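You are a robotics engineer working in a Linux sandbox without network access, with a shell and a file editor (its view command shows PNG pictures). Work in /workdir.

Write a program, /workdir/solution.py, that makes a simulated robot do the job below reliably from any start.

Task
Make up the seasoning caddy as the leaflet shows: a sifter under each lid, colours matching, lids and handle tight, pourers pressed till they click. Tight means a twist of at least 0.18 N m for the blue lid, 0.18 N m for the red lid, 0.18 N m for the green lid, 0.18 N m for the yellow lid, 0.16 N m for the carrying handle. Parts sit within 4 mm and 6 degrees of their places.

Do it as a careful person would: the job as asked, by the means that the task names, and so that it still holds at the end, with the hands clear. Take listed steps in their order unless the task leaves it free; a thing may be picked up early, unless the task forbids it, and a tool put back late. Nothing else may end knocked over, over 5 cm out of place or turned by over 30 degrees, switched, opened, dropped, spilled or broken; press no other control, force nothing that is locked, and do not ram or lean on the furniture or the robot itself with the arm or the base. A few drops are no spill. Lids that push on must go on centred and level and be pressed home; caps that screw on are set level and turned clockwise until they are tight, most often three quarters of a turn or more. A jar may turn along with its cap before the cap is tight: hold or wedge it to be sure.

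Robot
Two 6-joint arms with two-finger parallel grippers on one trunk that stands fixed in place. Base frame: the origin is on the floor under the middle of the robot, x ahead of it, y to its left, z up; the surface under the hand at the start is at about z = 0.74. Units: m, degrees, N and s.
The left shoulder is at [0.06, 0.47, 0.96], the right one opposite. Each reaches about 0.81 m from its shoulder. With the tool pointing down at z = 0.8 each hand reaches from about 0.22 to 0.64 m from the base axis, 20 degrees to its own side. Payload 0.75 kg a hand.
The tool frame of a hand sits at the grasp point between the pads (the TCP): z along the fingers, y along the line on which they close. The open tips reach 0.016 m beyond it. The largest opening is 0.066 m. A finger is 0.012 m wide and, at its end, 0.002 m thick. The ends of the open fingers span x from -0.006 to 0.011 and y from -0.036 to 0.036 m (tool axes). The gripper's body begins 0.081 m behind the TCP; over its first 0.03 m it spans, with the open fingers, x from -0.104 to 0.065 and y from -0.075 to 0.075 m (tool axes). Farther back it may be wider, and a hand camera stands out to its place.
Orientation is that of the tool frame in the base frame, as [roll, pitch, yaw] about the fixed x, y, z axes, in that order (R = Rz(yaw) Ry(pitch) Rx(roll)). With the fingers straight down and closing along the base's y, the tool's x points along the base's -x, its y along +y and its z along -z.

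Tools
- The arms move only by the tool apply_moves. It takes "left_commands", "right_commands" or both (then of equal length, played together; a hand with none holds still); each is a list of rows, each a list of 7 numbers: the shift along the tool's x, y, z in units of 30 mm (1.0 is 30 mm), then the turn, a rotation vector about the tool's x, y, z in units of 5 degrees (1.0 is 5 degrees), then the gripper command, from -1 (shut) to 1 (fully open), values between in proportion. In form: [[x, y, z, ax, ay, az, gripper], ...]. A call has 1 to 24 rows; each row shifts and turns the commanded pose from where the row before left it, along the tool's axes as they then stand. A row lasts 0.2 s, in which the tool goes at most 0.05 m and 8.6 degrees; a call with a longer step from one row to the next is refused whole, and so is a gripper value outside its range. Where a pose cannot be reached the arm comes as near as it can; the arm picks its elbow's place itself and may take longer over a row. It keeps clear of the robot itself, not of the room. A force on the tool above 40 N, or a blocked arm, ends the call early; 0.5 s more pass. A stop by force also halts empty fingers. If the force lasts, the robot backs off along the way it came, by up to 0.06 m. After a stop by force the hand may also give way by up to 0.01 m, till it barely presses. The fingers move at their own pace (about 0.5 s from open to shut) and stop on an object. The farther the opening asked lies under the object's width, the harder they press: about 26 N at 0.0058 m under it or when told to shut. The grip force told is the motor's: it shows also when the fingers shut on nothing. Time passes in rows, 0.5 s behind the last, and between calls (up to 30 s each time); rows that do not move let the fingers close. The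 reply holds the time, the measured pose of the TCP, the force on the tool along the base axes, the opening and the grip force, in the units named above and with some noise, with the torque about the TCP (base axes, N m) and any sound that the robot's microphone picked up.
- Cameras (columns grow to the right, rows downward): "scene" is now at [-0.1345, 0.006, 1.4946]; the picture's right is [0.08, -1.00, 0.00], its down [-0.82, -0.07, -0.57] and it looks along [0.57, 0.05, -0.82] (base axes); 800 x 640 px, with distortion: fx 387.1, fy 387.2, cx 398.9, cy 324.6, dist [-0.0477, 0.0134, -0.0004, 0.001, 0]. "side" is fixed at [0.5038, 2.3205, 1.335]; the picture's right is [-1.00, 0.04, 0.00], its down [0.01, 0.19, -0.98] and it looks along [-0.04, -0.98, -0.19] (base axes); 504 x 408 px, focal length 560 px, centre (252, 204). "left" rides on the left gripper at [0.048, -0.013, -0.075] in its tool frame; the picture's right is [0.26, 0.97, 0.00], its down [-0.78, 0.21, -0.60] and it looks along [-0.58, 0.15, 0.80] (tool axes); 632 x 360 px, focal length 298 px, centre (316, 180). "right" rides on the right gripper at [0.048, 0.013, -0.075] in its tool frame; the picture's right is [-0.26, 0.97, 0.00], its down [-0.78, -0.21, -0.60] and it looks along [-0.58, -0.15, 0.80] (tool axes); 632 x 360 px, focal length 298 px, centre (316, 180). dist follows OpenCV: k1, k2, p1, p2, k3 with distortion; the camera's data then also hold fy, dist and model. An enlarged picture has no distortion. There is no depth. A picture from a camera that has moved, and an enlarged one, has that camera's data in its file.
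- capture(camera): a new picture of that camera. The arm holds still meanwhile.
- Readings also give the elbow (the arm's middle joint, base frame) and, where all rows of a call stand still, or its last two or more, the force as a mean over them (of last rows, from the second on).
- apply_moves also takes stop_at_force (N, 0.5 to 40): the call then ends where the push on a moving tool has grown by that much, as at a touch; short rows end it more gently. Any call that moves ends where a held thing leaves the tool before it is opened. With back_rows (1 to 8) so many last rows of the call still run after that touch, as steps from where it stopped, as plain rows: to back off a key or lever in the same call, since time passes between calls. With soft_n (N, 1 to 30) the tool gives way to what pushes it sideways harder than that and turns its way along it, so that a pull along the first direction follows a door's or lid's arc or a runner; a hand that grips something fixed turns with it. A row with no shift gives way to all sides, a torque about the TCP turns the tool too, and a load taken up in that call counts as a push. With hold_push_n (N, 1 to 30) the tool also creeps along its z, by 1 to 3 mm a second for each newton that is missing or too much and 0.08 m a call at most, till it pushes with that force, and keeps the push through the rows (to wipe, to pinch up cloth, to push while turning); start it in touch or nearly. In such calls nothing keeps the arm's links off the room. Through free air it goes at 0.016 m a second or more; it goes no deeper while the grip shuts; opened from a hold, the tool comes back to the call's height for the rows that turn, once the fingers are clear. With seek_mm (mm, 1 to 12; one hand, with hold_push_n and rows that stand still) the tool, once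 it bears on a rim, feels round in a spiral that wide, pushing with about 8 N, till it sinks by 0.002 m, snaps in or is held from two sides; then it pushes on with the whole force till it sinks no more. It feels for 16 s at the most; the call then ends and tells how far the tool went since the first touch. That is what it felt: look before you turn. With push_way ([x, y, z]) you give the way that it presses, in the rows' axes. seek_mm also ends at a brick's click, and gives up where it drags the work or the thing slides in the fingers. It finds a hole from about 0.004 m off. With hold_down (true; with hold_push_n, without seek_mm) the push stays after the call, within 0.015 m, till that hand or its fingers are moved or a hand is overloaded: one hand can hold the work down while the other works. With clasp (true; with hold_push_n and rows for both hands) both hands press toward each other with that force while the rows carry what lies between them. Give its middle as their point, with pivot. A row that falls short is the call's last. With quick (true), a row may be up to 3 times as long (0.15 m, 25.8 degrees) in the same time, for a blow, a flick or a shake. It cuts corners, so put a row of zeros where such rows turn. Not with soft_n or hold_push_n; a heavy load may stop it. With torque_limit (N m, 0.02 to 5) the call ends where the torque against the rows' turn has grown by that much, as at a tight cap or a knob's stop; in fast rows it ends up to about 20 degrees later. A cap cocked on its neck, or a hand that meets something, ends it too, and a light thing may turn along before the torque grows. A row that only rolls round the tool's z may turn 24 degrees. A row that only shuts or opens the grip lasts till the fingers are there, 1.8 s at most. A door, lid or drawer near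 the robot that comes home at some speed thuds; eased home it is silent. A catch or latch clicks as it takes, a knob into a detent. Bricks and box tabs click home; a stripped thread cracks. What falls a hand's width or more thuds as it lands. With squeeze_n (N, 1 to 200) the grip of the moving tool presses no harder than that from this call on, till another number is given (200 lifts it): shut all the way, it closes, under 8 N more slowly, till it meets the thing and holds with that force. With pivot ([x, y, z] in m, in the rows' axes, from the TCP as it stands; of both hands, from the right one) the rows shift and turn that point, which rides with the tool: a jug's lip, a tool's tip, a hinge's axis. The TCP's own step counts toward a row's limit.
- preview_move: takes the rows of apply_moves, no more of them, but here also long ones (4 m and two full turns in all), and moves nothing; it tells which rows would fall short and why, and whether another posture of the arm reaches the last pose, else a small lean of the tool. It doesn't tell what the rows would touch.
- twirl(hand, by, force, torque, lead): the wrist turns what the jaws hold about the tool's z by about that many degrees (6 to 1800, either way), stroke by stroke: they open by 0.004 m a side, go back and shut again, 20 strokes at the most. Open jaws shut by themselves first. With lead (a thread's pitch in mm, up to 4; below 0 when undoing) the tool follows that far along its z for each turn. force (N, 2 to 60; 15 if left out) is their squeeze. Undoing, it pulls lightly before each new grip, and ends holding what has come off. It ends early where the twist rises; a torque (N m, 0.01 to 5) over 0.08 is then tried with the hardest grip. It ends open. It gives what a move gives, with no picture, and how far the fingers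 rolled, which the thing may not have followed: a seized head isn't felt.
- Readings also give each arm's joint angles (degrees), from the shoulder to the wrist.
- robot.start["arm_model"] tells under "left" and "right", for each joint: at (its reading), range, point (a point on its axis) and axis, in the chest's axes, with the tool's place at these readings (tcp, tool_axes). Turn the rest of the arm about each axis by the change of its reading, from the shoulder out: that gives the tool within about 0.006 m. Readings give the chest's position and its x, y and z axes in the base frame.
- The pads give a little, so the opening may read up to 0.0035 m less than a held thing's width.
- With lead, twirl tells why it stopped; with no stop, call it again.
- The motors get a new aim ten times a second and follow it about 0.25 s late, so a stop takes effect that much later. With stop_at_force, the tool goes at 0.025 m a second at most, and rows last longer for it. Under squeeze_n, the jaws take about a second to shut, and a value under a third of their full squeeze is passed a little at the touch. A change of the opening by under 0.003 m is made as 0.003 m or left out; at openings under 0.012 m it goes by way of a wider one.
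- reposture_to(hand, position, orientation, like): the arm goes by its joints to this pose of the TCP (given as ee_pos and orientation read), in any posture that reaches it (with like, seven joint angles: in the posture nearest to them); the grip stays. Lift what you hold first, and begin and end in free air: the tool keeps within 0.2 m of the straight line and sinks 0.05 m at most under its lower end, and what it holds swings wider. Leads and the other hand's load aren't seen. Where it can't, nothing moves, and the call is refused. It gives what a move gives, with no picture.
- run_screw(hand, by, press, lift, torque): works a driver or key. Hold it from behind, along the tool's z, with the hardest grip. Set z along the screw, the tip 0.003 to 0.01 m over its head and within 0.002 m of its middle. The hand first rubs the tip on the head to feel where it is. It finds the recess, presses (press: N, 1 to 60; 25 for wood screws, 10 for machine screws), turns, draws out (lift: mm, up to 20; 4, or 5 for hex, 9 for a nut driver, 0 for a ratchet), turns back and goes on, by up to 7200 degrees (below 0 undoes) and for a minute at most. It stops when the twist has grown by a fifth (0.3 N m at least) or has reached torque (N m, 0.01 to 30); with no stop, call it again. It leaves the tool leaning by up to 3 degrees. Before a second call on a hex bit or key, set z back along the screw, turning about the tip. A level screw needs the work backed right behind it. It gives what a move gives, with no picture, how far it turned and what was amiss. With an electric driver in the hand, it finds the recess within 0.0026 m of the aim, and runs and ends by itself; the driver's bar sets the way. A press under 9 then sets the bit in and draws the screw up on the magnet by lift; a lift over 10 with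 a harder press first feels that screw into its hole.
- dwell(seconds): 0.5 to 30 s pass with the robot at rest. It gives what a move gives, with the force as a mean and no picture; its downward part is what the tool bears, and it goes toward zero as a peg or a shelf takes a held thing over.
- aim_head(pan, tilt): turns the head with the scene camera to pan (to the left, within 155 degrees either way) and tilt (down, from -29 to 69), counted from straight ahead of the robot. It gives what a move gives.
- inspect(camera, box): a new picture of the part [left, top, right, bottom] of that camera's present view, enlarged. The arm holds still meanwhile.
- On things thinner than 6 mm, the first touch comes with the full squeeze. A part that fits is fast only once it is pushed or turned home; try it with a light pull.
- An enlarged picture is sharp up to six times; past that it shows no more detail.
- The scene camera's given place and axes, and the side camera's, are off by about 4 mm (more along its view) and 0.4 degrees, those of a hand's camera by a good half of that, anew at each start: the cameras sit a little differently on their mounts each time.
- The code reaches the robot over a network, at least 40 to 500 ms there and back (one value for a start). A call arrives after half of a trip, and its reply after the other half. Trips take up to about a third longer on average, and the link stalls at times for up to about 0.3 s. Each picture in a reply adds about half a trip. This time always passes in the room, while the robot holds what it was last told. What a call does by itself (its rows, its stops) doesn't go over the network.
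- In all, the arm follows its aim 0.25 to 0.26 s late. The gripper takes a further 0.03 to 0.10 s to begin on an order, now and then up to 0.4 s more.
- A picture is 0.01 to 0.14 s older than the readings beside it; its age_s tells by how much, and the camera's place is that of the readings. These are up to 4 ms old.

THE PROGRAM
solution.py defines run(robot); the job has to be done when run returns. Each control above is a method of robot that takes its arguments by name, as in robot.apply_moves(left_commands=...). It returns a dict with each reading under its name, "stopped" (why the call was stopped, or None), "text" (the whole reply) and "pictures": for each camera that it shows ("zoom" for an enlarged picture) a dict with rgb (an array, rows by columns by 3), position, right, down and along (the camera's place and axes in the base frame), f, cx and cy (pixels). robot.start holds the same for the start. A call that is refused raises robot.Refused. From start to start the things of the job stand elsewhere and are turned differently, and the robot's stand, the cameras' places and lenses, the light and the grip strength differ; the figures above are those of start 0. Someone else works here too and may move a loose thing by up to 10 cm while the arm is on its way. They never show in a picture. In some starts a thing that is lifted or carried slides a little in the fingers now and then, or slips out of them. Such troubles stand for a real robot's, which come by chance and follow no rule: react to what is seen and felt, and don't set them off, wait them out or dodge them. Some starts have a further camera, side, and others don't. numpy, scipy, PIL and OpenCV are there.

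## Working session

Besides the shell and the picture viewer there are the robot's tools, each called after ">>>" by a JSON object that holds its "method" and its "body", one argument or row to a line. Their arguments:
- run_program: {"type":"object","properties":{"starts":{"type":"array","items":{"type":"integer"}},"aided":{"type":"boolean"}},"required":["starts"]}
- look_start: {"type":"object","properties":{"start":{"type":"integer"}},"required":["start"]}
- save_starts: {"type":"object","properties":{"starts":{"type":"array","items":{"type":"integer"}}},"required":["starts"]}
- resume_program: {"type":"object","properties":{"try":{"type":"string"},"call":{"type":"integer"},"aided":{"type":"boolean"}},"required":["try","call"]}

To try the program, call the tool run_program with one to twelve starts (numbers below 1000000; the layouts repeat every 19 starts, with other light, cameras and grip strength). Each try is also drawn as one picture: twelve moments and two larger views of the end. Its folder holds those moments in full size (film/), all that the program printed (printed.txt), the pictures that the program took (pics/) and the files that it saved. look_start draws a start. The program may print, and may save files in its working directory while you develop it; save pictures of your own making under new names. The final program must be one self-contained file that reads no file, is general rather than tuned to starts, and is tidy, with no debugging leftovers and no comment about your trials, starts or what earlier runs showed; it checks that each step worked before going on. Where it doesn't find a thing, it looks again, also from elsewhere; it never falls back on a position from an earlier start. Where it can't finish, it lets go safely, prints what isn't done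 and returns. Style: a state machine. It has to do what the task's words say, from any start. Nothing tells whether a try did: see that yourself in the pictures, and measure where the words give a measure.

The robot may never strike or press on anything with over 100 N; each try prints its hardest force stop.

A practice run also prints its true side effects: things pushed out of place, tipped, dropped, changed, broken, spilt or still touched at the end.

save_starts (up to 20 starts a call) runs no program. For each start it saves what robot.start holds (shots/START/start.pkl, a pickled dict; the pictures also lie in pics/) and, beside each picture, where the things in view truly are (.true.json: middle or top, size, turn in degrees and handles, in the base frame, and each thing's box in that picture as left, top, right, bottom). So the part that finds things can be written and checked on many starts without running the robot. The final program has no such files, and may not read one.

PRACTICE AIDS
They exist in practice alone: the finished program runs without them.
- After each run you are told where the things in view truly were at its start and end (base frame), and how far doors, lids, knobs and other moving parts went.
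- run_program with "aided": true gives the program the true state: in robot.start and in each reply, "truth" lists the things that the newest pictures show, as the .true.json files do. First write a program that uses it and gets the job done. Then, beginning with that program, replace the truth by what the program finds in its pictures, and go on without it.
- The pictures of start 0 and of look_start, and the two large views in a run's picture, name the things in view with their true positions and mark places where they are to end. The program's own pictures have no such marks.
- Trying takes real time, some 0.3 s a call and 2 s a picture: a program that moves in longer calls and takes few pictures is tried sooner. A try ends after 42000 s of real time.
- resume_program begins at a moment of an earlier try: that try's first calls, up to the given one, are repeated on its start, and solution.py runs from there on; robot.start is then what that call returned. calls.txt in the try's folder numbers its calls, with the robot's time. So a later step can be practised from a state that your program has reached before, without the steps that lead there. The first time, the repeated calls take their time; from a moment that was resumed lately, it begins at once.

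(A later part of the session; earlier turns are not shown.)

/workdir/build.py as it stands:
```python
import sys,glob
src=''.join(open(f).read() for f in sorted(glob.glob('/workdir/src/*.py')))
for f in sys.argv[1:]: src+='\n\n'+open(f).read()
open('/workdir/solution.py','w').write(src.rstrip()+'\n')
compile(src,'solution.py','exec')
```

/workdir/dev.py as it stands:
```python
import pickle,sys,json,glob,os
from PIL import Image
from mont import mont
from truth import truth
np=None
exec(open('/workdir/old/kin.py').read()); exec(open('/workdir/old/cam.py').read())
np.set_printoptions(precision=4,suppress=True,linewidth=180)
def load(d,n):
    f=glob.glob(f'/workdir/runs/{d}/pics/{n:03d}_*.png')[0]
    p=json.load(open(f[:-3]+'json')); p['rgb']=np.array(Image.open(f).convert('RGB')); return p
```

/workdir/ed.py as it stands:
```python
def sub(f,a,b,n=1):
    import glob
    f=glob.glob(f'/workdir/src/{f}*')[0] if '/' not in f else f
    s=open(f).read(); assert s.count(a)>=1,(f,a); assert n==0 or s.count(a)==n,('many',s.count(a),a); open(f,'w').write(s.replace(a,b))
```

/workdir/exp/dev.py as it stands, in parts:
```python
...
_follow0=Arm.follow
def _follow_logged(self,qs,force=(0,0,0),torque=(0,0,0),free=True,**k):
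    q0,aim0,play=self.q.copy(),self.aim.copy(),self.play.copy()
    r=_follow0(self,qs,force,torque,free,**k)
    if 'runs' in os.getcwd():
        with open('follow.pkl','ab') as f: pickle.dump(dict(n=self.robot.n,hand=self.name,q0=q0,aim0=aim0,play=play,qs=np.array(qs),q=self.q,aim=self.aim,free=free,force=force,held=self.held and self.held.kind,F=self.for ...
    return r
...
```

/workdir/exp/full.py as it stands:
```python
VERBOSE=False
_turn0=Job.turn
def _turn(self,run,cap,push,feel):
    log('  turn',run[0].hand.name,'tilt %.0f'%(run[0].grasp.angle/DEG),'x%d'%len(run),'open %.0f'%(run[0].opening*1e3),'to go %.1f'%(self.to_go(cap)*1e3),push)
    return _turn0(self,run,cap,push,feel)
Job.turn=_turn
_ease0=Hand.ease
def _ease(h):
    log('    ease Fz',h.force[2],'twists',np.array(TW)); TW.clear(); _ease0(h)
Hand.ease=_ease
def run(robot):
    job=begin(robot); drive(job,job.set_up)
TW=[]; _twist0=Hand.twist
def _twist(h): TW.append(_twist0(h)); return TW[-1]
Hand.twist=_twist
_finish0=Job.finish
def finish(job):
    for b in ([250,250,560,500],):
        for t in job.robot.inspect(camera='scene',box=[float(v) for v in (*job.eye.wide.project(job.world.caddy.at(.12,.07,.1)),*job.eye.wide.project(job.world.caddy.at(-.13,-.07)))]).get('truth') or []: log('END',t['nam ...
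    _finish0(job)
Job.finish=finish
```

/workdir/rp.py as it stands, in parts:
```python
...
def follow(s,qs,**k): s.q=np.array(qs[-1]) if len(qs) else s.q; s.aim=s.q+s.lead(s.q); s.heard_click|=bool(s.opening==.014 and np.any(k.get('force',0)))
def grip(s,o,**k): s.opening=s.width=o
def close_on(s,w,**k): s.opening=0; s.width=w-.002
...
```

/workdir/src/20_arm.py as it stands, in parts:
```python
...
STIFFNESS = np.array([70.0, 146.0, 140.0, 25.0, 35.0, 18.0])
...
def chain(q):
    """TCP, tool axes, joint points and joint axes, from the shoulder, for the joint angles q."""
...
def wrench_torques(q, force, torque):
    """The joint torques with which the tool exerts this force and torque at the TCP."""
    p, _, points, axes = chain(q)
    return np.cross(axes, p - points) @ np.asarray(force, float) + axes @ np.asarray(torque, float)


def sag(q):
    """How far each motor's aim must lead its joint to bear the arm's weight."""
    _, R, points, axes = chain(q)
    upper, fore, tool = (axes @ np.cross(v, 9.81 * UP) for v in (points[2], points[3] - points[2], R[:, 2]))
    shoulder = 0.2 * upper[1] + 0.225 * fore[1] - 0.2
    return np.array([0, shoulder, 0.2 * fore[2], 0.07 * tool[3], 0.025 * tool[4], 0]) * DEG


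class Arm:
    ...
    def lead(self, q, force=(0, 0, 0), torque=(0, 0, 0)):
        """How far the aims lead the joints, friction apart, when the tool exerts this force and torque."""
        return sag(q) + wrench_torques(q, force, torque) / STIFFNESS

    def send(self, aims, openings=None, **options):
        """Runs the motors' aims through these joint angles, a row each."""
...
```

```bash
cd /workdir && cat src/50_hand.py src/55_world.py
```

```text
# ---------------------------------------------------------------- hands

def box(xs, ys, zs, step=0.012):
    """Points that fill the faces of a box."""
    axes = [np.linspace(a, b, int(np.ceil((b - a) / step)) + 1) for a, b in (xs, ys, zs)]
    points = np.array(list(itertools.product(*axes)))
    return points[np.any((points == points.min(0)) | (points == points.max(0)), 1)]


TIP = 0.016
FINGER_X = 0.0025
# A finger's sections from its tip up: height over the tip, half its width, and where its two faces lie.
FINGER = np.array([[0.0, 0.0052, 0.0, 0.002], [0.052, 0.0215, 0.0045, 0.019], [0.063, 0.031, 0.0055, 0.023],
                   [0.095, 0.024, 0.008, 0.023]])
BODY = np.vstack([box((-0.024, 0.024), (-0.076, 0.076), (-0.104, -0.077)),
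                  box((-0.035, 0.03), (-0.032, 0.032), (-0.23, -0.104)),
                  box((-0.037, 0.027), (-0.024, 0.024), (-0.014, 0.014)) @ rot_y(-27 * DEG) + [-0.072, 0, -0.126],
                  box((0.024, 0.066), (-0.026, 0.026), (-0.097, -0.071))])
# How far the parts that sit less firmly in the fingers are apt to slide along and across their axes, and to turn.
SLIDES = {"pourer": (0.004, 0.003, 4 * DEG), "handle": (0.004, 0.003, 4 * DEG), "lid": (0.004, 0.0012, 10 * DEG)}
# Open fingers go round a cap this much higher, where they clear its neighbours.
STROKE_LIFT = 0.009 * UP


def finger_points(opening, side):
    """Points on the edges and faces of one finger, in the tool frame."""
    heights = np.r_[np.arange(0, 0.03, 0.003), np.arange(0.03, FINGER[-1, 0], 0.008)]
    half, *faces = (np.interp(heights, FINGER[:, 0], FINGER[:, k]) for k in (1, 2, 3))
    return np.vstack([np.stack([FINGER_X + x * half, side * (opening / 2 + face), TIP - heights], 1)
                      for x in (-1, 0, 1) for face in faces])


@functools.cache
def fingers(opening):
    return np.vstack([finger_points(opening, 1), finger_points(opening, -1)])


class Hand(Arm):
    """An arm with its camera."""

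    def __init__(self, robot, name):
        super().__init__(robot, name)
        self.gain = None
        self.sightings = []
        self.held = self.grasp = None
        self.mishaps = []
        self.picture_offset = self.pose_in(robot.start["pictures"][name])[0] - chain(self.q)[0]
        self.rest = self.solve(np.array([0.22, -0.66 * self.side, 1.05]), hand_axes(-50 * DEG * self.side))

    def body(self, q):
        """Points on the gripper's body and under the forearm, at these joint readings."""
        p, R = self.pose(q)
        joints = self.shoulder + chain(q)[2]
        return np.vstack([p + BODY @ R.T, np.linspace(joints[2], p - TOOL * R[:, 2], 20) - 0.05 * UP])

    def points(self, q, opening):
        """Points on the whole hand and on what it holds."""
        p, R = self.pose(q)
        load = self.held.rings(0.012).reshape(-1, 3) if self.held else np.zeros((0, 3))
        return np.vstack([self.body(q), p + np.vstack([fingers(opening), load]) @ R.T])

    # -- camera

    def pose_in(self, picture):
        """The tool's pose from the shoulder, as the motors told it when the picture was taken."""
        view = View(picture)
        R = view.R @ self.lens_axes.T
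        return view.p - R @ self.lens - self.shoulder, R

    def look(self):
        picture = self.robot.capture(camera=self.name)["pictures"][self.name]
        p, R = self.pose_in(picture)
        q = inverse(p - self.picture_offset, R, self.q)
        self.q = self.q if q is None else q
        if self.gain is None:
            self.gain = ROOM_GREY / np.percentile(picture["rgb"].reshape(-1, 3), 60, axis=0)
        view = View(picture, self.camera(), self.gain)
        self.hide_fingers(view)
        return view

    def hide_fingers(self, view):
        p, R = self.pose()
        for side in (1, -1):
            points = finger_points(self.width + 0.002, side)
            view.hide(p + points[points[:, 2] > -0.03] @ R.T, 2)
            view.hide(p + points[(points[:, 2] < -0.02) & (points[:, 2] > -0.06)] @ R.T, 2)

    def hide_in(self, view):
        p, R = self.pose()
        self.hide_fingers(view)
        view.hide(p + BODY[BODY[:, 2] > -0.15] @ R.T, 4)

    def frames(self, q, point):
        """Whether a point lies well inside the camera's picture at these joint readings."""
        place, axes = self.camera(q)
        ray = (point - place) @ axes
        return bool(np.all(np.abs(ray[:2]) < ray[2] * np.array([0.8, 0.45])))

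    def sighting_poses(self, caddy, count):
        """Joint readings from which the camera sees the caddy, as unlike one another as can be."""
        random = np.random.default_rng(0)
        corners = caddy.place(np.array([[x, y, 0] for x in (-0.11, 0.11) for y in (-0.05, 0.05)]))
        lens, axes = self.mount()
        body = BODY[::7]
        toward = bearing(caddy.p - self.shoulder)
        options = []
        for _ in range(6000):
            way, tilt, roll = random.uniform([-1.5, -10 * DEG, -1.6], [1.5, 35 * DEG, 1.6])
            R = hand_axes(toward + way, tilt) @ rot_z(roll)
            sight = unit((R @ axes) @ [*random.uniform([-0.35, -0.25], [0.35, 0.1]), 1])
            p = caddy.p - random.uniform(0.24, 0.42) * sight - R @ lens
            points = p + body @ R.T
            if p[2] < 0.92 or p[2] > 1.08 or p[0] < 0.25 or points[:, 0].max() > caddy.p[0] + 0.08:
                continue
            q = self.solve(p, R, margin=8 * DEG)
            if q is not None and abs(q[3]) < 60 * DEG:
                def rays(c):
                    place, turn = self.camera(q, c)
                    return (unit(corners - place) @ turn).ravel()
                c = self.calibration
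                options.append((q, np.stack([rays(c + step) - rays(c) for step in np.diag(CALIBRATION_SPREAD)], 1)))
                if len(options) == 120:
                    break
        info, chosen = 1e-6 * np.eye(len(CALIBRATION_SPREAD)), []
        for _ in range(min(count, len(options))):
            q, J = options.pop(int(np.argmax([np.linalg.slogdet(info + J.T @ J)[1] for _, J in options])))
            info += J.T @ J
            chosen.append(q)
        tour = [self.q]
        while chosen:
            tour.append(chosen.pop(int(np.argmin([np.abs(q - tour[-1]).max() for q in chosen]))))
        return tour[1:]

    def sight(self, caddy):
        """Adds a view of the caddy, whose place is known, to the calibration. False if it is not made out."""
        view = self.look()
        for _ in range(1 if self.sightings else 2):
            seen = search_caddy(view, caddy.p, 0.08, caddy.yaw + np.arange(-12, 13, 2) * DEG)
            if not self.sightings:
                self.gain = BAMBOO / seen.colour(view)
                view.rgb = view.raw * np.float32(self.gain)
        view = view.moved(np.r_[0, 0, caddy.yaw - seen.yaw, caddy.p - seen.p], seen.p)
        view, edges, share = register(view, caddy)
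        if share < 0.75 or len(edges[0]) < 120:
            return False
        self.sightings.append((self.q, view, edges))
        self.refit()
        return True

    def calibrate(self, caddy):
        """Looks at the caddy, whose place is known, from several poses, and goes back to rest."""
        self.sightings = []
        for q in self.sighting_poses(caddy, 8):
            self.swing(q)
            self.sight(caddy)
        self.swing(self.rest)
        if len(self.sightings) < 6 or self.refit() > 0.6:
            raise Trouble(f"the {self.name} hand's views of the caddy do not agree")
        self.gain = BAMBOO / np.median([caddy.colour(view) for _, view, _ in self.sightings], 0)
        self.sightings = []

    def refit(self):
        """Fits the calibration to all sightings. Returns the scatter that is left, in pixels."""
        def residual(c):
            data = []
            for q, view, edges in self.sightings:
                view.p, view.R = self.camera(q, c)
                data.append(misfit(view, *edges))
            return np.concatenate(data), 3 * c / CALIBRATION_SPREAD
        self.calibration = gauss_newton(residual, self.calibration, 3)
        return residual(self.calibration)[0].std()

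    # -- moves

    def run(self, qs, **options):
        """Follows these joint readings to their end."""
        if qs is None:
            raise Trouble(f"the {self.name} hand cannot reach")
        stopped = qs and self.follow(qs, **options)
        if stopped:
            raise Trouble(f"the {self.name} hand was stopped: {stopped}")

    def move(self, p, R=None, step=0.03, **options):
        qs = self.line(p, R, step)
        self.run(qs and [self.sparing_waist(q, self.working_point(self.pose(q))) for q in qs], **options)

    def settle(self, p, R):
        """Moves to a pose near by, and again while the joints come to rest too far from it."""
        for slack in (1.0, 1.2, 1.5, 2.0, 2.0):
            self.move(p, R, step=0.012)
            off = self.working_point(self.pose()) - self.working_point((p, R))
            if norm(off[:2]) < 0.0008 * slack and abs(off[2]) < 0.0015 * slack:
                break

    def working_point(self, pose):
        return self.carried(pose).p if self.held else pose[0]

    def parked(self):
        return np.abs(self.q - self.rest).max() < 5 * DEG

    def rise(self, height):
        """Goes straight up by this height, or as much of it as the arm reaches."""
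        for share in (1.0, 0.75, 0.5, 0.25):
            qs = self.line(self.pose()[0] + share * height * UP)
            if qs:
                return self.run(qs)

    def ease(self):
        """Stops pushing and twisting, where it stands."""
        self.follow([self.q], free=False)

    def close_on(self, width, **options):
        """Shuts the fingers, and checks that they have met something of this width."""
        self.grip(0.0, **options)
        if not width - 0.0045 < self.width < width + 0.002:
            raise Trouble(f"the {self.name} fingers stopped at {1000 * self.width:.1f} mm, not {1000 * width:.1f}")

    def release(self, opening):
        self.held = None
        self.grip(opening)

    def twist(self):
        """The clockwise torque that the wrist's roll puts on an upright axis, the joint's friction included."""
        axis = self.pose()[1][:, 2]
        return self.torque @ axis / axis[2]

    def round(self, run, cap):
        """Joint readings for a run of stances round a cap; or None."""
        return self.path([(grasp_point(cap, stance.grasp, stance.R), stance.R) for stance in run], run[0].q)

    def stroke(self, run, cap, push, limit):
        """Goes back to the first of a run of stances, grips a cap, turns it through them and lets go.

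        With a limit, it turns by some 20 degrees at a time, till the twist has twice been over that.
        Returns how often it was.
        """
        qs, back = self.round(run, cap), self.round(run, cap.shifted(STROKE_LIFT))
        self.run(qs and back and back[np.argmin(norm(qs - self.q))::-1])
        self.settle(*self.pose(qs[0]))
        self.close_on(width_at(cap, run[0].grasp.height))
        over = 0
        for rows in np.array_split(qs[1:], max(1, round(swept(run) / (20 * DEG))) if limit else 1):
            self.run(list(rows), force=-push * UP, free=False)
            over += bool(limit and self.twist() > limit)
            if over == 2:
                break
        self.ease()
        self.release(run[0].opening)
        return over

    def withdraw(self):
        """Stops pushing, lets go of all but a part that it carries, and rises."""
        self.ease()
        if not self.held and self.opening < self.width + 0.002:
            self.grip(min(self.width + 0.012, OPEN))
        self.rise(0.05 if self.held else 0.08)

    # -- what it holds

    def take(self, part, grasp):
        """Closes the fingers on a part; they draw it to the middle between them."""
        self.close_on(width_at(part, grasp.height))
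        held = part.into(*self.pose())
        self.held = held.posed(held.at(grasp.height) * [1, 0, 1], held.axis * [1, 0, 1], grasp.height)
        self.grasp = grasp

    def carried(self, pose=None):
        """The held part, where it is with the tool at this pose."""
        return self.held.out_of(*(pose or self.pose()))

    def has_load(self):
        return self.width > width_at(self.held, self.grasp.height) - 0.008

    def check_load(self):
        if not self.has_load():
            raise Trouble(f"the {self.held} has left the {self.name} hand")

    def see_load(self, view):
        """Finds out from a view how the held part now lies in the fingers. False if it has slid or turned in them."""
        self.check_load()
        (p, R), last, height = self.pose(), self.carried(), self.grasp.height
        across = np.cross(last.axis, R[:, 1])
        spread = SLIDES.get(last.kind, (0.004, 0.0012, 2 * DEG))
        lean = R * [DEG, min(spread[2] - DEG, 3 * DEG), DEG]

        def toll(shifts, turn):
            """How much plainer the part must show for such a slide to be believed."""
            off = np.hypot(np.hypot(shifts @ last.axis / spread[0], shifts @ across / spread[1]), turn / spread[2])
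            return 0.02 * off + 0.08 * np.clip(off - 0.4, 0, 0.6)

        def fitted(start):
            return fit_part(view, start, R * [0.0015, 0.0007, 0.0015], lean, (0.002, 0.001, 0.001))

        shifts = level_grid((-0.018, -0.009), (0.0091, 0.0091), 0, 0.0015).reshape(-1, 3) @ [last.axis, across, 0 * UP]
        turns = np.arange(-30, 31, 3) * DEG
        poses = [last.turned(rot(turn * R[:, 1]), height) for turn in turns]
        scores = np.array([pose.contrast(view, shifts, 0.0012, 2) - toll(shifts, turn)
                           for pose, turn in zip(poses, turns)])
        starts = [last]
        for _ in range(4):
            k, j = np.unravel_index(scores.argmax(), scores.shape)
            starts.append(poses[k].shifted(shifts[j]))
            scores[np.ix_(np.abs(turns - turns[k]) < 4 * DEG, norm(shifts - shifts[j]) < 0.003)] = -1
        part = max(map(fitted, starts), key=lambda fit: fit.clarity(view) - toll(fit.at(height) - last.at(height),
                                                                                 angle_between(fit.axis, last.axis)))
        if part.kind == "handle":
            # Its long shaft may also sway toward one of the fingers.
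            sways = {sway: part.turned(rot(sway * across), height) for sway in np.arange(-8, 8.1, 0.5) * DEG}
            part = fitted(sways[max(sways, key=lambda sway: sways[sway].plainness(view) - 0.3 * abs(sway))])
        if part.clarity(view) < FAINT:
            raise Trouble(f"the {self.held} is not made out in the {self.name} hand")
        self.held = part.into(p, R)
        return norm(part.at(height) - last.at(height)) < 0.004 and angle_between(part.axis, last.axis) < 4 * DEG

    def placing(self, foot, near, axis=UP):
        """The tool pose nearest to the axes `near` that puts the held part's foot there, along this axis."""
        R = between(near @ self.held.axis, axis) @ near
        return foot - R @ self.held.p, R


# ---------------------------------------------------------------- the table as last seen

SPICES = ("blue", "red", "green", "yellow")
SAUCES = ("black", "orange")
# Each part with its site on the caddy, in the leaflet's order.
ASSEMBLY = ([(Part("jar", c), c) for c in SPICES] + [(Part("sifter", "white"), c) for c in SPICES]
            + [(Part("lid", c), c) for c in SPICES] + [(Part("cruet", c), c) for c in SAUCES]
            + [(Part("pourer", c), c) for c in SAUCES]
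            + [(Part("holder", "steel"), "steel"), (Part("handle", "wood"), "stud")])
# The height of a part's foot over the wells' floors where it enters its seat, rests in it, and is home.
Seat = namedtuple("Seat", "entry rest home")
SEATS = {
    "jar": Seat(WELL_DEPTH, 0.0, 0.0),
    "cruet": Seat(WELL_DEPTH, 0.0, 0.0),
    "holder": Seat(WELL_DEPTH, 0.0, 0.0),
    "sifter": Seat(0.070, 0.064, 0.064),
    "lid": Seat(0.074, 0.060, 0.0536),
    "pourer": Seat(0.104, 0.0965, 0.0956),
    "handle": Seat(0.030, 0.020, 0.015),
}
SLEEVE = (0.097, 0.069)
# The plate that the arms stand on.
PLATE_FRONT, PLATE_TOP = 0.19, 0.836


def step_name(part, site):
    return f"sifter on the {site} jar" if part.kind == "sifter" else str(part)


class World:
    """What stands on the table: the boards, the loose parts, and the parts on the caddy."""

    def __init__(self, caddy):
        self.caddy = caddy
        self.leaflet = self.edge = None
        self.trays = {}
        self.loose, self.doubtful = [], []
        self.fitted = {}

    @property
    def missing(self):
        """The parts whose place is not known."""
        wanted, found = (Counter((part.kind, part.colour) for part in parts)
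                         for parts in ([part for part, _ in ASSEMBLY], self.parts()))
        return [Part(*key) for key in (wanted - found).elements()]

    def fit(self, part, site):
        self.fitted[part.kind, site] = part.into(self.caddy.p, self.caddy.R)

    def on_caddy(self, kind, site):
        return self.fitted[kind, site].out_of(self.caddy.p, self.caddy.R)

    def stack(self, site):
        """The parts at a site, from the lowest up."""
        return [self.on_caddy(kind, at) for kind, at in self.fitted if at == site]

    def align(self, site, point):
        """Notes that the parts at a site stand on the upright line through a point."""
        for part in self.stack(site):
            self.fit(part.posed(at_height(point, part.p[2])), site)

    def seat(self, part, site, height):
        """A part upright over its seat, with its foot at this height over the wells' floors."""
        point, under = self.caddy.site(site, height), [other for other in self.stack(site) if other.kind != part.kind]
        return part.posed(at_height(under[0].p, point[2]) if under else point)

    def sleeve(self):
        return Part("sleeve", "steel", at_height(self.trays["right"].at(*SLEEVE), TRAY_FLOOR))

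    def parts(self):
        return self.loose + [self.on_caddy(*key) for key in self.fitted]

    def before(self, part, eye):
        """The parts beside this one that lie nearer to an eye."""
        beside = [other for other in self.parts() if norm((other.middle - part.middle)[:2]) > 0.015]
        return [other for other in beside if norm(other.middle - eye) < norm(part.middle - eye)]

    def floor(self, points):
        """The points of the table, a tray or the caddy's top that lie straight under these."""
        points = np.array(points, float)
        points[..., 2] = TABLE
        for board, z in [*((tray, TRAY_FLOOR) for tray in self.trays.values()), (self.caddy, TOP)]:
            points[board.outside(points) < 0, 2] = z
        return points

    def floor_round(self, point, reach):
        return self.floor(level_grid(point[:2] - reach, point[:2] + reach, TABLE, 0.003).reshape(-1, 3))


def disc(size):
    y, x = np.ogrid[-size:size + 1, -size:size + 1]
    return np.uint8(x * x + y * y <= size * size + 1)


class Relief:
    """The heights of all that stands on the table, on a grid; and the stances found among them so far."""

    CELL, LOW = 0.002, np.array([0.0, -0.9])
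    GRID = level_grid(LOW, (1.0, 0.9), TABLE, CELL)

    def __init__(self, world, without=(), caddy=True):
        heights = np.where(self.GRID[..., 0] < PLATE_FRONT, PLATE_TOP, TABLE).astype(np.float32)
        self.trays = list(world.trays.values())
        for tray in self.trays:
            outside = tray.outside(self.GRID)
            heights[outside < 0] = Tray.LEVEL
            heights[outside < -RIM - 0.001] = TRAY_FLOOR
        behind, aside = np.moveaxis(world.leaflet.local(self.GRID)[..., :2], -1, 0)
        slope = np.minimum((behind + 0.006) / LEAFLET_SLOPE[0], Leaflet.LENGTH) * LEAFLET_SLOPE[2]
        heights = np.maximum(heights, np.float32(TABLE + slope * (np.abs(aside) < Leaflet.WIDTH / 2 + 0.005)))
        parts = [world.sleeve()] + [part for part in world.loose if part not in without]
        if caddy:
            heights[world.caddy.outside(self.GRID) < 0] = TOP
            parts += [world.on_caddy(*key) for key in world.fitted if key not in without]
            parts.append(Part("stud", "steel", world.caddy.site("stud", WELL_DEPTH)))
        slices = [np.vstack(pair) for part in parts for pair in itertools.pairwise(part.rings(0.006, 24))]
        layer = np.zeros_like(heights)
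        for points in sorted(slices, key=lambda points: points[:, 2].max()):
            hull = cv2.convexHull(np.int32(np.rint((points[:, 1::-1] - self.LOW[::-1]) / self.CELL)))
            cv2.fillConvexPoly(layer, hull, points[:, 2].max())
        self.grown = {0: np.maximum(heights, layer)}
        self.stances = {}

    def pare(self, point, depth):
        """Pares the things round a point by this depth, so that fingers may be planned to nudge them aside."""
        pared = cv2.erode(self.grown[0], disc(round(depth / self.CELL)))
        self.grown = {0: np.where(norm((self.GRID - point)[..., :2]) < 0.07, pared, self.grown[0])}
        self.stances = {}

    def cells(self, points):
        index = np.rint((points[..., :2] - self.LOW) / self.CELL).astype(int)
        return tuple(np.clip(index[..., k], 0, self.GRID.shape[k] - 1) for k in (0, 1))

    def under(self, points, margin):
        """The height of the tallest thing within a margin of each point, seen from above."""
        size = round(margin / self.CELL)
        if size not in self.grown:
            self.grown[size] = cv2.dilate(self.grown[0], disc(size))
        return self.grown[size][self.cells(points)]

    def clears(self, points, margin, above=0.001):
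        return bool(np.all(points[..., 2] > self.under(points, margin) + above))

    def past_rim(self, point, points):
        """How far the low ones among these points reach past the middle of a tray's rim, seen from a point."""
        low = points[points[:, 2] < Tray.LEVEL + 0.002]
        return max(np.max((tray.outside(low) + RIM / 2) * -np.sign(tray.outside(point)), initial=-1.0)
                   for tray in self.trays)

    def bare_room(self, height):
        """For each cell, how far off the nearest thing higher than this is; below zero inside one."""
        bare = np.uint8(self.grown[0] <= height)
        outside, inside = (cv2.distanceTransform(cells, cv2.DIST_L2, 5) for cells in (bare, 1 - bare))
        return self.CELL * (outside - inside)
```

```bash
cd /workdir && grep -n "options" src/*.py | grep -v "options = \|options\.\|options:\|options\[\|(options\|in options" ; cat src/10_geom.py src/30_view.py src/40_caddy.py
```

```text
src/20_arm.py:143:    def send(self, aims, openings=None, **options):
src/20_arm.py:162:            reply = self.robot.apply_moves(**commands, **options)
src/20_arm.py:178:    def follow(self, qs, force=(0, 0, 0), torque=(0, 0, 0), free=True, **options):
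src/20_arm.py:187:        stopped = self.send(aims, **options)
src/20_arm.py:232:    def grip(self, opening, **options):
src/20_arm.py:233:        return self.send([self.aim], [opening], **options)
src/50_hand.py:177:    def run(self, qs, **options):
src/50_hand.py:181:        stopped = qs and self.follow(qs, **options)
src/50_hand.py:185:    def move(self, p, R=None, step=0.03, **options):
src/50_hand.py:187:        self.run(qs and [self.sparing_waist(q, self.working_point(self.pose(q))) for q in qs], **options)
src/50_hand.py:214:    def close_on(self, width, **options):
src/50_hand.py:216:        self.grip(0.0, **options)
# ---------------------------------------------------------------- geometry

def rot_y(a):
    c, s = np.cos(a), np.sin(a)
    return np.array([[c, 0, s], [0, 1.0, 0], [-s, 0, c]])


def rot_z(a):
    c, s = np.cos(a), np.sin(a)
    return np.array([[c, -s, 0], [s, c, 0], [0, 0, 1.0]])


def rot(vector):
    return cv2.Rodrigues(np.asarray(vector, float))[0]


def rot_vector(R):
    return Rotation.from_matrix(R).as_rotvec()


def norm(v):
    return np.linalg.norm(v, axis=-1)


def unit(v):
    v = np.asarray(v, float)
    return v / np.maximum(norm(v), 1e-12)[..., None]


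def wrap(a):
    return (a + np.pi) % (2 * np.pi) - np.pi


def bearing(v):
    return np.arctan2(v[1], v[0])


def heading(a):
    """Level unit vectors at the bearings a."""
    a = np.asarray(a, float)
    return np.stack([np.cos(a), np.sin(a), 0 * a], -1)


def at_height(p, z):
    return np.array([p[0], p[1], z])


def between(a, b):
    """The smallest rotation that turns direction a into direction b."""
    axis = np.cross(a, b)
    return rot(unit(axis) * np.arctan2(norm(axis), np.dot(a, b)))


def angle_between(a, b):
    return np.arctan2(norm(np.cross(a, b)), np.dot(a, b))


def alike(a, b):
    """Whether two sets of axes are less than 30 degrees apart."""
    return np.trace(a @ b.T) > 1 + 2 * np.cos(30 * DEG)


def hand_axes(yaw, tilt=0.0):
    """Fingers down and leaning by tilt toward the bearing yaw, the hand's camera on the other side."""
    return rot_z(yaw) @ rot_y(np.pi - tilt)


def gauss_newton(residual, x, steps, scale=None):
    """Least squares; with scale, its first residuals are weighted down beyond that size.

    residual(x) returns (measured residuals, prior residuals).
    """
    x = np.array(x, float)
    for _ in range(steps):
        data, prior = residual(x)
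        r = np.concatenate([data, prior])
        J = np.stack([(np.concatenate(residual(x + 1e-6 * e)) - r) / 1e-6 for e in np.eye(len(x))], 1)
        step = np.zeros(len(x))
        for _ in range(4 if scale else 1):
            w = np.ones(len(r))
            if scale:
                w[:len(data)] = 1 / (1 + ((r + J @ step)[:len(data)] / scale) ** 2)
            info = J.T @ (J * w[:, None]) + 1e-9 * np.eye(len(x))
            step = -np.linalg.solve(info, J.T @ (w * r))
        x += step
    return x


# ---------------------------------------------------------------- pictures

class View:
    """A picture with its camera's place p and axes R (right, down, along)."""

    def __init__(self, picture, pose=None, gain=(1, 1, 1)):
        self.raw = np.asarray(picture["rgb"])
        self.rgb = self.raw.astype(np.float32) * np.float32(gain)
        self.size = np.array(self.raw.shape[1::-1])
        self.focal = np.array([picture["f"], picture.get("fy", picture["f"])], float)
        self.centre = np.array([picture["cx"], picture["cy"]], float) - 0.5
        self.dist = picture.get("dist")
        u, _, vt = np.linalg.svd(np.array([picture["right"], picture["down"], picture["along"]], float).T)
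        self.p, self.R = pose or (np.array(picture["position"], float), u @ vt)
        self.hidden = np.zeros(self.raw.shape[:2], np.float32)

    def moved(self, x, about):
        """The same picture, its camera turned by x[:3] about a point and shifted by x[3:]."""
        view, turn = copy.copy(self), rot(x[:3])
        view.p, view.R = about + turn @ (self.p - about) + x[3:], turn @ self.R
        return view

    def project(self, points):
        d = (np.asarray(points, float) - self.p) @ self.R
        n = d[..., :2] / np.maximum(d[..., 2:], 1e-3)
        if self.dist is not None:
            k1, k2, p1, p2, k3 = self.dist
            x, y = n[..., 0], n[..., 1]
            r2 = np.minimum(x * x + y * y, 4.0)
            g = 1 + r2 * (k1 + r2 * (k2 + r2 * k3))
            n = np.stack([x * g + 2 * p1 * x * y + p2 * (r2 + 2 * x * x),
                          y * g + 2 * p2 * x * y + p1 * (r2 + 2 * y * y)], -1)
        return n * self.focal + self.centre

    def scale(self, point):
        """Pixels to the metre at this point."""
        return self.focal[0] / max((point - self.p) @ self.R[:, 2], 0.02)

    def shows(self, pixels):
        inside = np.all((pixels > 2) & (pixels < self.size - 3), -1)
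        return inside & (sample(self.hidden, pixels) < 0.01)

    def without(self, parts):
        """The same view with these parts, and what lies behind them, marked as unseen."""
        view = copy.copy(self)
        view.hidden = self.hidden.copy()
        for part in parts:
            part.hide_in(view)
        return view

    def hide(self, points, grow):
        """Marks what lies behind the convex hull of these points, grown by some pixels, as unseen."""
        points = points[(points - self.p) @ self.R[:, 2] > 0.01]
        if len(points) < 3:
            return
        pixels = np.clip(self.project(points), -5000, 5000).astype(np.int32)
        hull = cv2.convexHull(pixels)
        cv2.fillConvexPoly(self.hidden, hull, 1.0)
        cv2.polylines(self.hidden, [hull], True, 1.0, 2 * grow + 1)


def sample(image, pixels):
    """The image's values at these pixels, interpolated."""
    pixels = np.asarray(pixels, np.float32)
    shape = pixels.shape[:-1]
    count = int(np.prod(shape))
    flat = np.zeros((-(-max(count, 1) // 1024) * 1024, 2), np.float32)
    flat[:count] = pixels.reshape(-1, 2)
    out = cv2.remap(image, flat.reshape(-1, 1024, 2), None, cv2.INTER_LINEAR, borderMode=cv2.BORDER_REPLICATE)
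    return out.reshape(len(flat), -1)[:count].reshape(shape + image.shape[2:])


def blur(image, sigma):
    return cv2.GaussianBlur(image, (0, 0), sigma)


def chroma(rgb):
    """Colour apart from brightness: red against green, and yellow against blue."""
    r, g, b = np.moveaxis(np.asarray(rgb, np.float32), -1, 0)
    total = r + g + b + 30
    return np.stack([(r - g) / total, (0.5 * (r + g) - b) / total], -1)


def level_grid(low, high, z, cell):
    """Points of a level rectangle, x down its rows and y along them."""
    x, y = np.meshgrid(np.arange(low[0], high[0], cell), np.arange(low[1], high[1], cell), indexing="ij")
    return np.stack([x, y, np.full_like(x, z)], -1)


def edge_normals(view, points, inward, along):
    """Unit steps in the picture across edges that run along `along`, to the side of inward."""
    start = view.project(points)
    normal = unit(view.project(points + 1e-4 * along) - start)[:, ::-1] * [1, -1]
    return normal * np.where(np.sum((view.project(points + 1e-4 * inward) - start) * normal, 1) < 0, -1, 1)[:, None]


def trace(view, points, inward, along, reach, colour):
    """Looks for an edge across each point, within reach pixels.

    The edges run along `along`, and inward points to the side that has this colour.
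    Returns the pixels found, the edges' normals, which points found an edge and which were in sight.
    """
    start, normal = view.project(points), edge_normals(view, points, inward, along)
    tangent = normal[:, ::-1] * [1, -1]
    steps = np.arange(-np.ceil(reach) - 3, np.ceil(reach) + 3.01, 0.5)
    grid = start[:, None] + normal[:, None] * steps[:, None]
    colours = sum(sample(view.rgb, grid + k * tangent[:, None]) for k in (-1.5, -0.5, 0.5, 1.5)) / 4
    colours = cv2.GaussianBlur(colours, (7, 1), 1.2, sigmaY=0.01)
    slope = norm(colours[:, 6:-4] - colours[:, 4:-6])
    steps = steps[5:-5]
    score = slope * np.exp(-0.5 * (steps / reach) ** 2) * outline_rating(colour, colours[:, 10:], colours[:, :-10])
    score[:, [0, -1]] = 0
    score[:, 1:-1] *= (slope[:, 1:-1] >= slope[:, 2:]) & (slope[:, 1:-1] >= slope[:, :-2])
    rows, best = np.arange(len(points)), np.clip(score.argmax(1), 1, len(steps) - 2)
    a, b, c = (slope[rows, best + k] for k in (-1, 0, 1))
    shift = np.clip(0.25 * (a - c) / np.minimum(a - 2 * b + c, -1e-6), -0.25, 0.25)
    found = start + normal * (steps[best] + shift)[:, None]
    seen = view.shows(start) & view.shows(found + 2 * normal) & view.shows(found - 2 * normal)
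    return found, normal, seen & (score[rows, best] > 2.5), seen


def misfit(view, points, found, normal):
    """How many pixels each point lies off the edge that was found for it."""
    return np.sum((view.project(points) - found) * normal, 1)


# ---------------------------------------------------------------- colours and outlines

# Each paint with the faintest tint and the leeway in hue, in degrees, that are taken for it.
Paint = namedtuple("Paint", "rgb faintest leeway")
PAINT = {"blue": Paint((55, 95, 170), 0.06, 26), "red": Paint((180, 55, 50), 0.08, 15),
         "green": Paint((70, 135, 75), 0.04, 40), "yellow": Paint((210, 175, 55), 0.09, 13),
         "orange": Paint((200, 110, 45), 0.11, 13), "wood": Paint((160, 125, 75), 0.06, 13)}
BAMBOO = np.array([165.0, 143.0, 111.0])
ROOM_GREY = np.array([112.0, 115.0, 118.0])
# The contrast that is put down for an edge out of sight.
UNSEEN = 0.25


def likeness(rgb, colour):
    """How much these pixels look like a colour, from 0 to 1."""
    tint, light = chroma(rgb), np.mean(rgb, -1)
    if colour != "bamboo" and colour not in PAINT:
        grey = np.clip((0.1 - norm(tint)) / 0.04, 0, 1)
        return np.float32(grey * np.clip((95 - light) / 30, 0, 1) if colour == "black" else grey)
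    own = chroma(BAMBOO if colour == "bamboo" else PAINT[colour].rgb)
    along, across = tint @ unit(own), tint @ unit(own[::-1] * [1, -1])
    if colour == "bamboo":
        # In the shade the wood's tint grows stronger.
        off = along - norm(own)
        return np.float32(np.exp(-0.5 * np.hypot(off / np.where(off > 0, 0.06, 0.04), across / 0.035) ** 3))
    strength = np.clip(along / PAINT[colour].faintest - 1, 0, 1)
    return np.float32(strength * np.exp(-0.5 * (np.arctan2(across, along) / (PAINT[colour].leeway * DEG)) ** 4))


def outline_rating(colour, inner, outer):
    """How well the colours on both sides of an edge suit the outline of a piece of this colour."""
    own = likeness(inner, colour)
    if colour in PAINT:
        return own * (1.15 - likeness(outer, colour))
    if colour == "white":
        return own * (np.min(inner, -1) > np.min(outer, -1))
    if colour == "black":
        return own * (np.mean(inner, -1) < np.mean(outer, -1))
    if colour == "steel":
        return 0.6 + 0.4 * own
    if colour == "cream":
        yellower = np.clip((chroma(inner) - chroma(outer))[..., 1] / 0.02, 0, 1)
        return own * (yellower + (np.mean(inner, -1) > np.mean(outer, -1))) / 2
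    return own


class Outlined:
    """A thing that is made out by its edges.

    Its edges(eye) lists what an eye sees of them, as (points, way into the piece, way along the edge, colour).
    """

    def trace(self, view, reach):
        """Its edge points that a view shows, with the pixels and normals found, and how many were in sight."""
        results, seen = [(np.zeros((0, 3)), np.zeros((0, 2)), np.zeros((0, 2)))], 0
        for points, inward, along, colour in self.edges(view.p):
            found, normal, good, in_sight = trace(view, points, inward, along, reach, colour)
            results.append((points[good], found[good], normal[good]))
            seen += in_sight.sum()
        return (*(np.concatenate(column) for column in zip(*results)), seen)

    def in_sight(self, view):
        """How many of its edge points lie where a view could show them."""
        return sum(view.shows(view.project(group[0])).sum() for group in self.edges(view.p))

    def plainness(self, view):
        """How plainly a view shows its outline just where it is (0 to 1)."""
        return self.contrast(view, np.zeros((1, 3)), min(0.0015, 2.5 / view.scale(self.p)))[0]

    def clarity(self, view):
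        """Like plainness, but for just those of its edges that are in sight."""
        count = sum(len(group[0]) for group in self.edges(view.p))
        return UNSEEN + (self.plainness(view) - UNSEEN) * count / (self.in_sight(view) + 8)

    def match(self, view):
        """How surely a view shows it just here (0 to 1): by its plainness, and by the share of edges found in place."""
        slack = max(1.2, 0.0007 * view.scale(self.p))
        points, found, normal, seen = self.trace(view, slack + 1)
        return (self.plainness(view) + np.sum(np.abs(misfit(view, points, found, normal)) < slack) / (seen + 8)) / 2

    def evidence(self, view):
        """How many more of its edges a view bears out than would match by chance."""
        return (self.match(view) - 0.55) * self.in_sight(view)

    def contrast(self, view, shifts, width, stride=1):
        """How plainly a view shows its outline, this wide, with the thing moved by each of these shifts (0 to 1)."""
        total, count = np.zeros(len(shifts)), 0
        for *group, colour in self.edges(view.p):
            points, inward, along = (column[::stride] for column in group)
            pixels = view.project(points + shifts[:, None])
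            across = max(1.5, width * view.scale(points[0])) * edge_normals(view, points, inward, along)
            inner, outer = (sample(view.rgb, pixels + way * across) for way in (1, -1))
            plain = np.minimum(norm(inner - outer) / 35, 1) * np.minimum(outline_rating(colour, inner, outer), 1)
            total += np.where(view.shows(pixels), plain, UNSEEN).sum(1)
            count += len(points)
        return total / max(count, 1)


def search(view, poses, reach, step, stride=1):
    """The best match in a view among these poses of a thing, each shifted on the level within reach."""
    reach = np.broadcast_to(reach, 2)
    shifts = level_grid(-reach, reach + 1e-6, 0, step).reshape(-1, 3)
    scores = np.array([pose.contrast(view, shifts, 0.8 * step, stride) for pose in poses])
    k, j = np.unravel_index(scores.argmax(), scores.shape)
    return poses[k].shifted(shifts[j])


# ---------------------------------------------------------------- the caddy and its surroundings

TOP = 0.765
WELL_DEPTH = 0.013
WELLS = {"blue": (-0.108, -0.038, 0.0242), "red": (-0.036, -0.038, 0.0242), "green": (0.036, -0.038, 0.0242),
         "yellow": (0.108, -0.038, 0.0242), "black": (-0.108, 0.038, 0.0232), "orange": (0.108, 0.038, 0.0232),
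         "steel": (0.05, 0.04, 0.0162)}
SITES = {name: well[:2] for name, well in WELLS.items()} | {"stud": (-0.012, 0.030)}
TRAY_FLOOR, RIM = 0.744, 0.003
LEAFLET_SLOPE = rot_y(30 * DEG) @ UP


def straight_edge(start, end, inward, step):
    """Points along an edge short of its ends, each with the way inward and the way along."""
    start, end = np.array(start, float), np.array(end, float)
    shares = np.linspace(0, 1, int(norm(end - start) / step) + 1)[1:-1]
    return [(start + s * (end - start), inward, unit(end - start)) for s in shares]


def rectangle_edges(half, step):
    corners = np.array([[1, 1, 0], [-1, 1, 0], [-1, -1, 0], [1, -1, 0]]) * [*half, 0]
    return [row for a, b in zip(corners, np.roll(corners, -1, 0)) for row in straight_edge(a, b, unit(-a - b), step)]


class Board(Outlined):
    """A flat-sided thing on the table: its place, at its own height LEVEL, and its turn."""

    def __init__(self, x, y, yaw):
        self.state = np.array([x, y, yaw], float)
        self.p, self.yaw, self.R = np.array([x, y, self.LEVEL]), yaw, rot_z(yaw)

    def at(self, x, y, z=0.0):
        return self.p + self.R @ [x, y, z]

    def place(self, points):
        return self.p + points @ self.R.T

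    def local(self, points):
        return (points - self.p) @ self.R

    def shifted(self, shift):
        return type(self)(*(self.p + shift)[:2], self.yaw)

    def outside(self, points):
        """How far points lie outside its rectangle, seen from above."""
        return np.max(np.abs(self.local(points)[..., :2]) - self.HALF, -1)

    def edges(self, eye):
        points, inward, along = np.array(self.EDGES).transpose(1, 0, 2) @ self.R.T
        return [(self.p + points, inward, along, self.COLOUR)]


class Caddy(Board):
    LEVEL, HALF, COLOUR = TOP, np.array([0.15, 0.075]), "bamboo"
    EDGES = rectangle_edges(HALF, 0.005) + [(r * out + [x, y, 0], out, np.cross(out, UP)) for x, y, r in WELLS.values()
                                            for out in heading(np.arange(0, 360, 10) * DEG)]

    def site(self, name, height):
        """The point over a well or the stud at this height above the wells' floors."""
        return self.at(*SITES[name], height - WELL_DEPTH)

    def colour(self, view):
        """The colour of its wood in the raw picture."""
        points, inward = self.edges(view.p)[0][:2]
        pixels = view.project(points + 0.005 * inward)
        return np.median(sample(view.raw, pixels[view.shows(pixels)]), 0)


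class Tray(Board):
    LEVEL, HALF, COLOUR = 0.751, np.array([0.14, 0.13]), "cream"
    # Its near side shows down to the foot of the wall.
    EDGES = [(point - 0.007 * UP * (inward[0] > 0.5), inward, along)
             for point, inward, along in rectangle_edges(HALF, 0.014)]


class Leaflet(Board):
    """The leaflet's stand, placed by the middle of its foot."""
    LEVEL, COLOUR, WIDTH, LENGTH = TABLE, "white", 0.42, 0.297
    EDGES = straight_edge((0, -WIDTH / 2, 0.002), (0, WIDTH / 2, 0.002), LEAFLET_SLOPE, 0.02)
    for y in (-WIDTH / 2, WIDTH / 2):
        EDGES += straight_edge((0, y, 0), LENGTH * LEAFLET_SLOPE + (0, y, 0), (0, -np.sign(y), 0), 0.02)


class TableEdge(Board):
    LEVEL, COLOUR = TABLE, "white"
    EDGES = straight_edge((0, -0.4, 0), (0, 0.4, 0), (1, 0, 0), 0.015)


def search_caddy(view, around, reach, yaws):
    """The pose at which the caddy's pattern best matches the wood in a view."""
    cell, half = 0.004, 44
    span = reach + half * cell
    grid = level_grid(around[:2] - span, around[:2] + span, TOP, cell)
    pixels = view.project(grid)
    smooth = blur(view.rgb, max(0.7, 0.3 * cell * view.scale(at_height(around, TOP))))
    image = np.float32((2 * likeness(sample(smooth, pixels), "bamboo") - 1) * view.shows(pixels))
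    offsets = level_grid([-half * cell] * 2, [(half + 0.5) * cell] * 2, 0, cell)
    best = (-1.0, None)
    for yaw in yaws:
        local = (offsets @ rot_z(yaw))[..., :2]
        outside = np.max(np.abs(local) - Caddy.HALF, -1)
        in_well = np.any([norm(local - [x, y]) < r for x, y, r in WELLS.values()], 0)
        pattern = np.float32(np.where(in_well, -1.0, np.where(outside < 0, 1.0, -0.5 * (outside < 0.02))))
        scores = cv2.matchTemplate(image, pattern, cv2.TM_CCORR) / np.abs(pattern).sum()
        i, j = np.unravel_index(scores.argmax(), scores.shape)
        if scores[i, j] > best[0]:
            best = (scores[i, j], Caddy(*grid[i + half, j + half, :2], yaw))
    return best[1]


def fit_board(view, board, reaches=(0.004, 0.002, 0.001)):
    """Fits a board's pose to its edges in a view. Returns it, and the share of its edges in sight that fit."""
    for reach in reaches:
        pixels = max(2.0, reach * view.scale(board.p))
        points, found, normal, seen = board.trace(view, pixels)
        local, start, kind = board.local(points), board.state, type(board)

        def residual(x):
            return misfit(view, kind(*x).place(local), found, normal), (x - start) / [0.01, 0.01, 0.1]
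        board = kind(*gauss_newton(residual, start, 2, max(0.5, pixels / 5)))
    fitting = np.abs(residual(board.state)[0]) < max(1.2, 0.0012 * view.scale(board.p))
    return board, fitting.sum() / max(seen, len(board.EDGES) / 7)


def register(view, caddy):
    """Moves a view's camera till it sees the caddy where that stands. Returns it, its edges and their share."""
    first = view
    x = np.zeros(6)
    for reach in (0.02, 0.015, 0.012, 0.008, 0.006, 0.004, 0.002, 0.001, 0.001):
        pixels = max(2.0, reach * view.scale(caddy.p))
        points, found, normal, seen = caddy.trace(view, pixels)

        def residual(x):
            return misfit(first.moved(x, caddy.p), points, found, normal), x / ([0.1] * 3 + [0.03] * 3)
        x = gauss_newton(residual, x, 2, max(0.4, pixels / 6))
        view = first.moved(x, caddy.p)
    good = np.abs(residual(x)[0]) < 0.9
    return view, (points[good], found[good], normal[good]), good.sum() / max(seen, 60)
```

```bash
cd /workdir && grep -n "torque" src/*.py | cut -c1-150 && PYTHONPATH=. python3 - <<'E'
from ed import sub
sub('20','def send(self, aims, openings=None, **options):','def send(self, aims):')
sub('20','''"""Runs the motors' aims through these joint angles, a row each."""''','''"""Runs the motors' aims through these joint angles, a row each. Returns why it was stopped, or None."""''')
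sub('20','        for k, aim in enumerate(aims):\n','        for aim in aims:\n')
sub('20','''            if openings is not None:
                self.opening = openings[k]
''','')
sub('20','''            commands = {f"{self.name}_commands": np.array(rows[k:k + 24]).tolist()}
            reply = self.robot.apply_moves(**commands, **options)
''','''            reply = self.robot.apply_moves(**{f"{self.name}_commands": np.array(rows[k:k + 24]).tolist()})
''')
sub('20','def follow(self, qs, force=(0, 0, 0), torque=(0, 0, 0), free=True, **options):','def follow(self, qs, force=(0, 0, 0), free=True):')
sub('20','''"""Moves through the joint readings qs, a row each. Returns why it was stopped, or None."""''','''"""Moves through the joint readings qs, exerting a force, or free of any touch. Returns what send does."""''')
sub('20','self.lead(q, force, torque) + self.play','self.lead(q, force) + self.play')
sub('20','self.send(aims, **options)','self.send(aims)')
sub('20','''    def grip(self, opening, **options):
        return self.send([self.aim], [opening], **options)
''','''    def grip(self, opening):
        self.opening = opening
        self.send([self.aim])
''')
sub('20','''    def lead(self, q, force=(0, 0, 0), torque=(0, 0, 0)):
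        """How far the aims lead the joints, friction apart, when the tool exerts this force and torque."""
        return sag(q) + wrench_torques(q, force, torque) / STIFFNESS

''','')
sub('20','''def wrench_torques(q, force, torque):
    """The joint torques with which the tool exerts this force and torque at the TCP."""
    p, _, points, axes = chain(q)
    return np.cross(axes, p - points) @ np.asarray(force, float) + axes @ np.asarray(torque, float)
''','''def give(q, force):
    """How far each motor's aim must lead its joint for the tool to exert this force at the TCP."""
    p, _, points, axes = chain(q)
    return np.cross(axes, p - points) @ np.asarray(force, float) / STIFFNESS
''')
sub('20','q + self.lead(q, force) + self.play','q + sag(q) + give(q, force) + self.play')
sub('20','self.aim - self.q - self.lead(self.q)','self.aim - self.q - sag(self.q)')
sub('20','aim = q + self.lead(q)','aim = q + sag(q)')
sub('50','def close_on(self, width, **options):','def close_on(self, width):')
sub('50','self.grip(0.0, **options)','self.grip(0.0)')
E
sed -i 's/def _follow_logged(self,qs,force=(0,0,0),torque=(0,0,0),free=True,\*\*k)/def _follow_logged(self,qs,force=(0,0,0),free=True)/; s/r=_follow0(self,qs,force,torque,free,\*\*k)/r=_follow0(self,qs,force,free)/' exp/dev.py
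grep -n "lead(\|wrench_\|\.grip(\|give(" src/*.py exp/dev.py exp/full.py exp/drops.py; python3 build.py && python3 lint.py; cat rp.py
```

```text
src/20_arm.py:52:def wrench_torques(q, force, torque):
src/20_arm.py:53:    """The joint torques with which the tool exerts this force and torque at the TCP."""
src/20_arm.py:55:    return np.cross(axes, p - points) @ np.asarray(force, float) + axes @ np.asarray(torque, float)
src/20_arm.py:97:        self.width, self.force, self.torque = float(get("grip_width")), get("force"), get("ft_torque")
src/20_arm.py:139:    def lead(self, q, force=(0, 0, 0), torque=(0, 0, 0)):
src/20_arm.py:140:        """How far the aims lead the joints, friction apart, when the tool exerts this force and torque."""
src/20_arm.py:141:        return sag(q) + wrench_torques(q, force, torque) / STIFFNESS
src/20_arm.py:175:        torques = np.r_[np.cross(axes[:3], points[3] - points[:3]) @ self.force, axes[3:] @ self.torque]
src/20_arm.py:176:        self.aim = self.q + sag(self.q) - torques / STIFFNESS
src/20_arm.py:178:    def follow(self, qs, force=(0, 0, 0), torque=(0, 0, 0), free=True, **options):
src/20_arm.py:185:            aims.append(q + self.lead(q, force, torque) + self.play[:, 0] + way * self.play[:, 1])
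src/50_hand.py:225:        """The clockwise torque that the wrist's roll puts on an upright axis, the joint's friction included."""
src/50_hand.py:227:        return self.torque @ axis / axis[2]
src/20_arm.py:52:def give(q, force):
src/20_arm.py:178:            aims.append(q + sag(q) + give(q, force) + self.play[:, 0] + way * self.play[:, 1])
src/50_hand.py:216:        self.grip(0.0)
src/50_hand.py:222:        self.grip(opening)
src/50_hand.py:257:            self.grip(min(self.width + 0.012, OPEN))
src/80_job.py:316:            hand.grip(width_at(part, stance.grasp.height) + 0.002)
exp/drops.py:16:    hand.send([q+hand.lead(q) for q in qs],[0 if j<k else hand.width+.008 for j in range(len(qs))]); hand.grip(0.0)
unused arg edges eye 633
"""python3 rp.py RUN [last call]: replays a plain run from its pictures; writes dev.log, ck_*, k_*, v_* into the run's folder"""
import sys,os,glob,json,pickle,types
run=sys.argv[1]; d='/workdir/runs/'+run; os.chdir(d); stop=int(sys.argv[2]) if len(sys.argv)>2 else 1e9
for f in glob.glob('dev.log')+glob.glob('ck_*')+glob.glob('k_*')+glob.glob('v_*'): os.remove(f)
g={'__name__':'<run_path>'}
exec(compile(open('solution.py').read(),'solution.py','exec'),g); exec(compile(open('/workdir/exp/dev.py').read(),'dev.py','exec'),g)
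g.update(RUN=run,STOP=stop,json=json)
exec('''
calls=[(int(l.split()[0]),float(l.split()[1]),l.split()[3]) for l in open('calls.txt') if l.split()[0].isdigit()]
pics=[p for p in sorted(glob.glob('pics/*.png'),key=lambda f:int(os.path.basename(f).split('_')[0])) if int(os.path.basename(p).split('_')[0])]
files=dict(zip([c[0] for c in calls if c[2] in('capture','inspect')],pics))
class R:
    class Refused(Exception): pass
    start=pickle.load(open('/workdir/shots/%s/start.pkl'%RUN.split('start')[-1],'rb'))
P=Proxy(R())
def advance(*names):
    c=next(c for c in calls if c[0]>P.n and c[2] in('capture','inspect','reposture_to'))
    if c[2] not in names:
        if 'reposture_to' in names: log('DIVERGED (extra restart)'); return
        if c[2]=='reposture_to': log('DIVERGED (missed restart)'); P.n=c[0]; return advance(*names)
        log('DIVERGED',names,c); sys.exit()
    P.n,P.t=c[:2]
    if P.n>STOP: sys.exit()
def picture(name,cam):
    advance(name); f=files[P.n]
    if cam not in f: log('DIVERGED',cam,f); sys.exit()
    p=json.load(open(f[:-3]+'json')); p['rgb']=np.array(Image.open(f).convert('RGB')); return dict(pictures={cam:p})
P.last={}; P.capture=lambda camera:picture('capture',camera); P.inspect=lambda camera,box:picture('inspect','zoom'); P.aim_head=lambda **k:None
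def follow(s,qs,**k): s.q=np.array(qs[-1]) if len(qs) else s.q; s.aim=s.q+s.lead(s.q); s.heard_click|=bool(s.opening==.014 and np.any(k.get('force',0)))
def grip(s,o,**k): s.opening=s.width=o
def close_on(s,w,**k): s.opening=0; s.width=w-.002
def restart(s,q): advance('reposture_to'); s.q=q; s.aim=q+s.lead(q)
Arm.follow=follow; Arm.grip=grip; Hand.close_on=close_on; Arm.restart=restart; Hand.twist=lambda s:1.0*(s.opening==0)
_l=Hand.look
def look(s):
    if s.opening: s.width=s.opening
    q=s.q; v=_l(s); e=(s.pose()[0]-s.pose(q)[0])*1e3
    if norm(e)>2.5: log('    (tool off its aim by',e,')')
    return v
Hand.look=look
VERBOSE=False; job=Job(P); JOB[0]=job; drive(job,job.set_up)
''',g)
```

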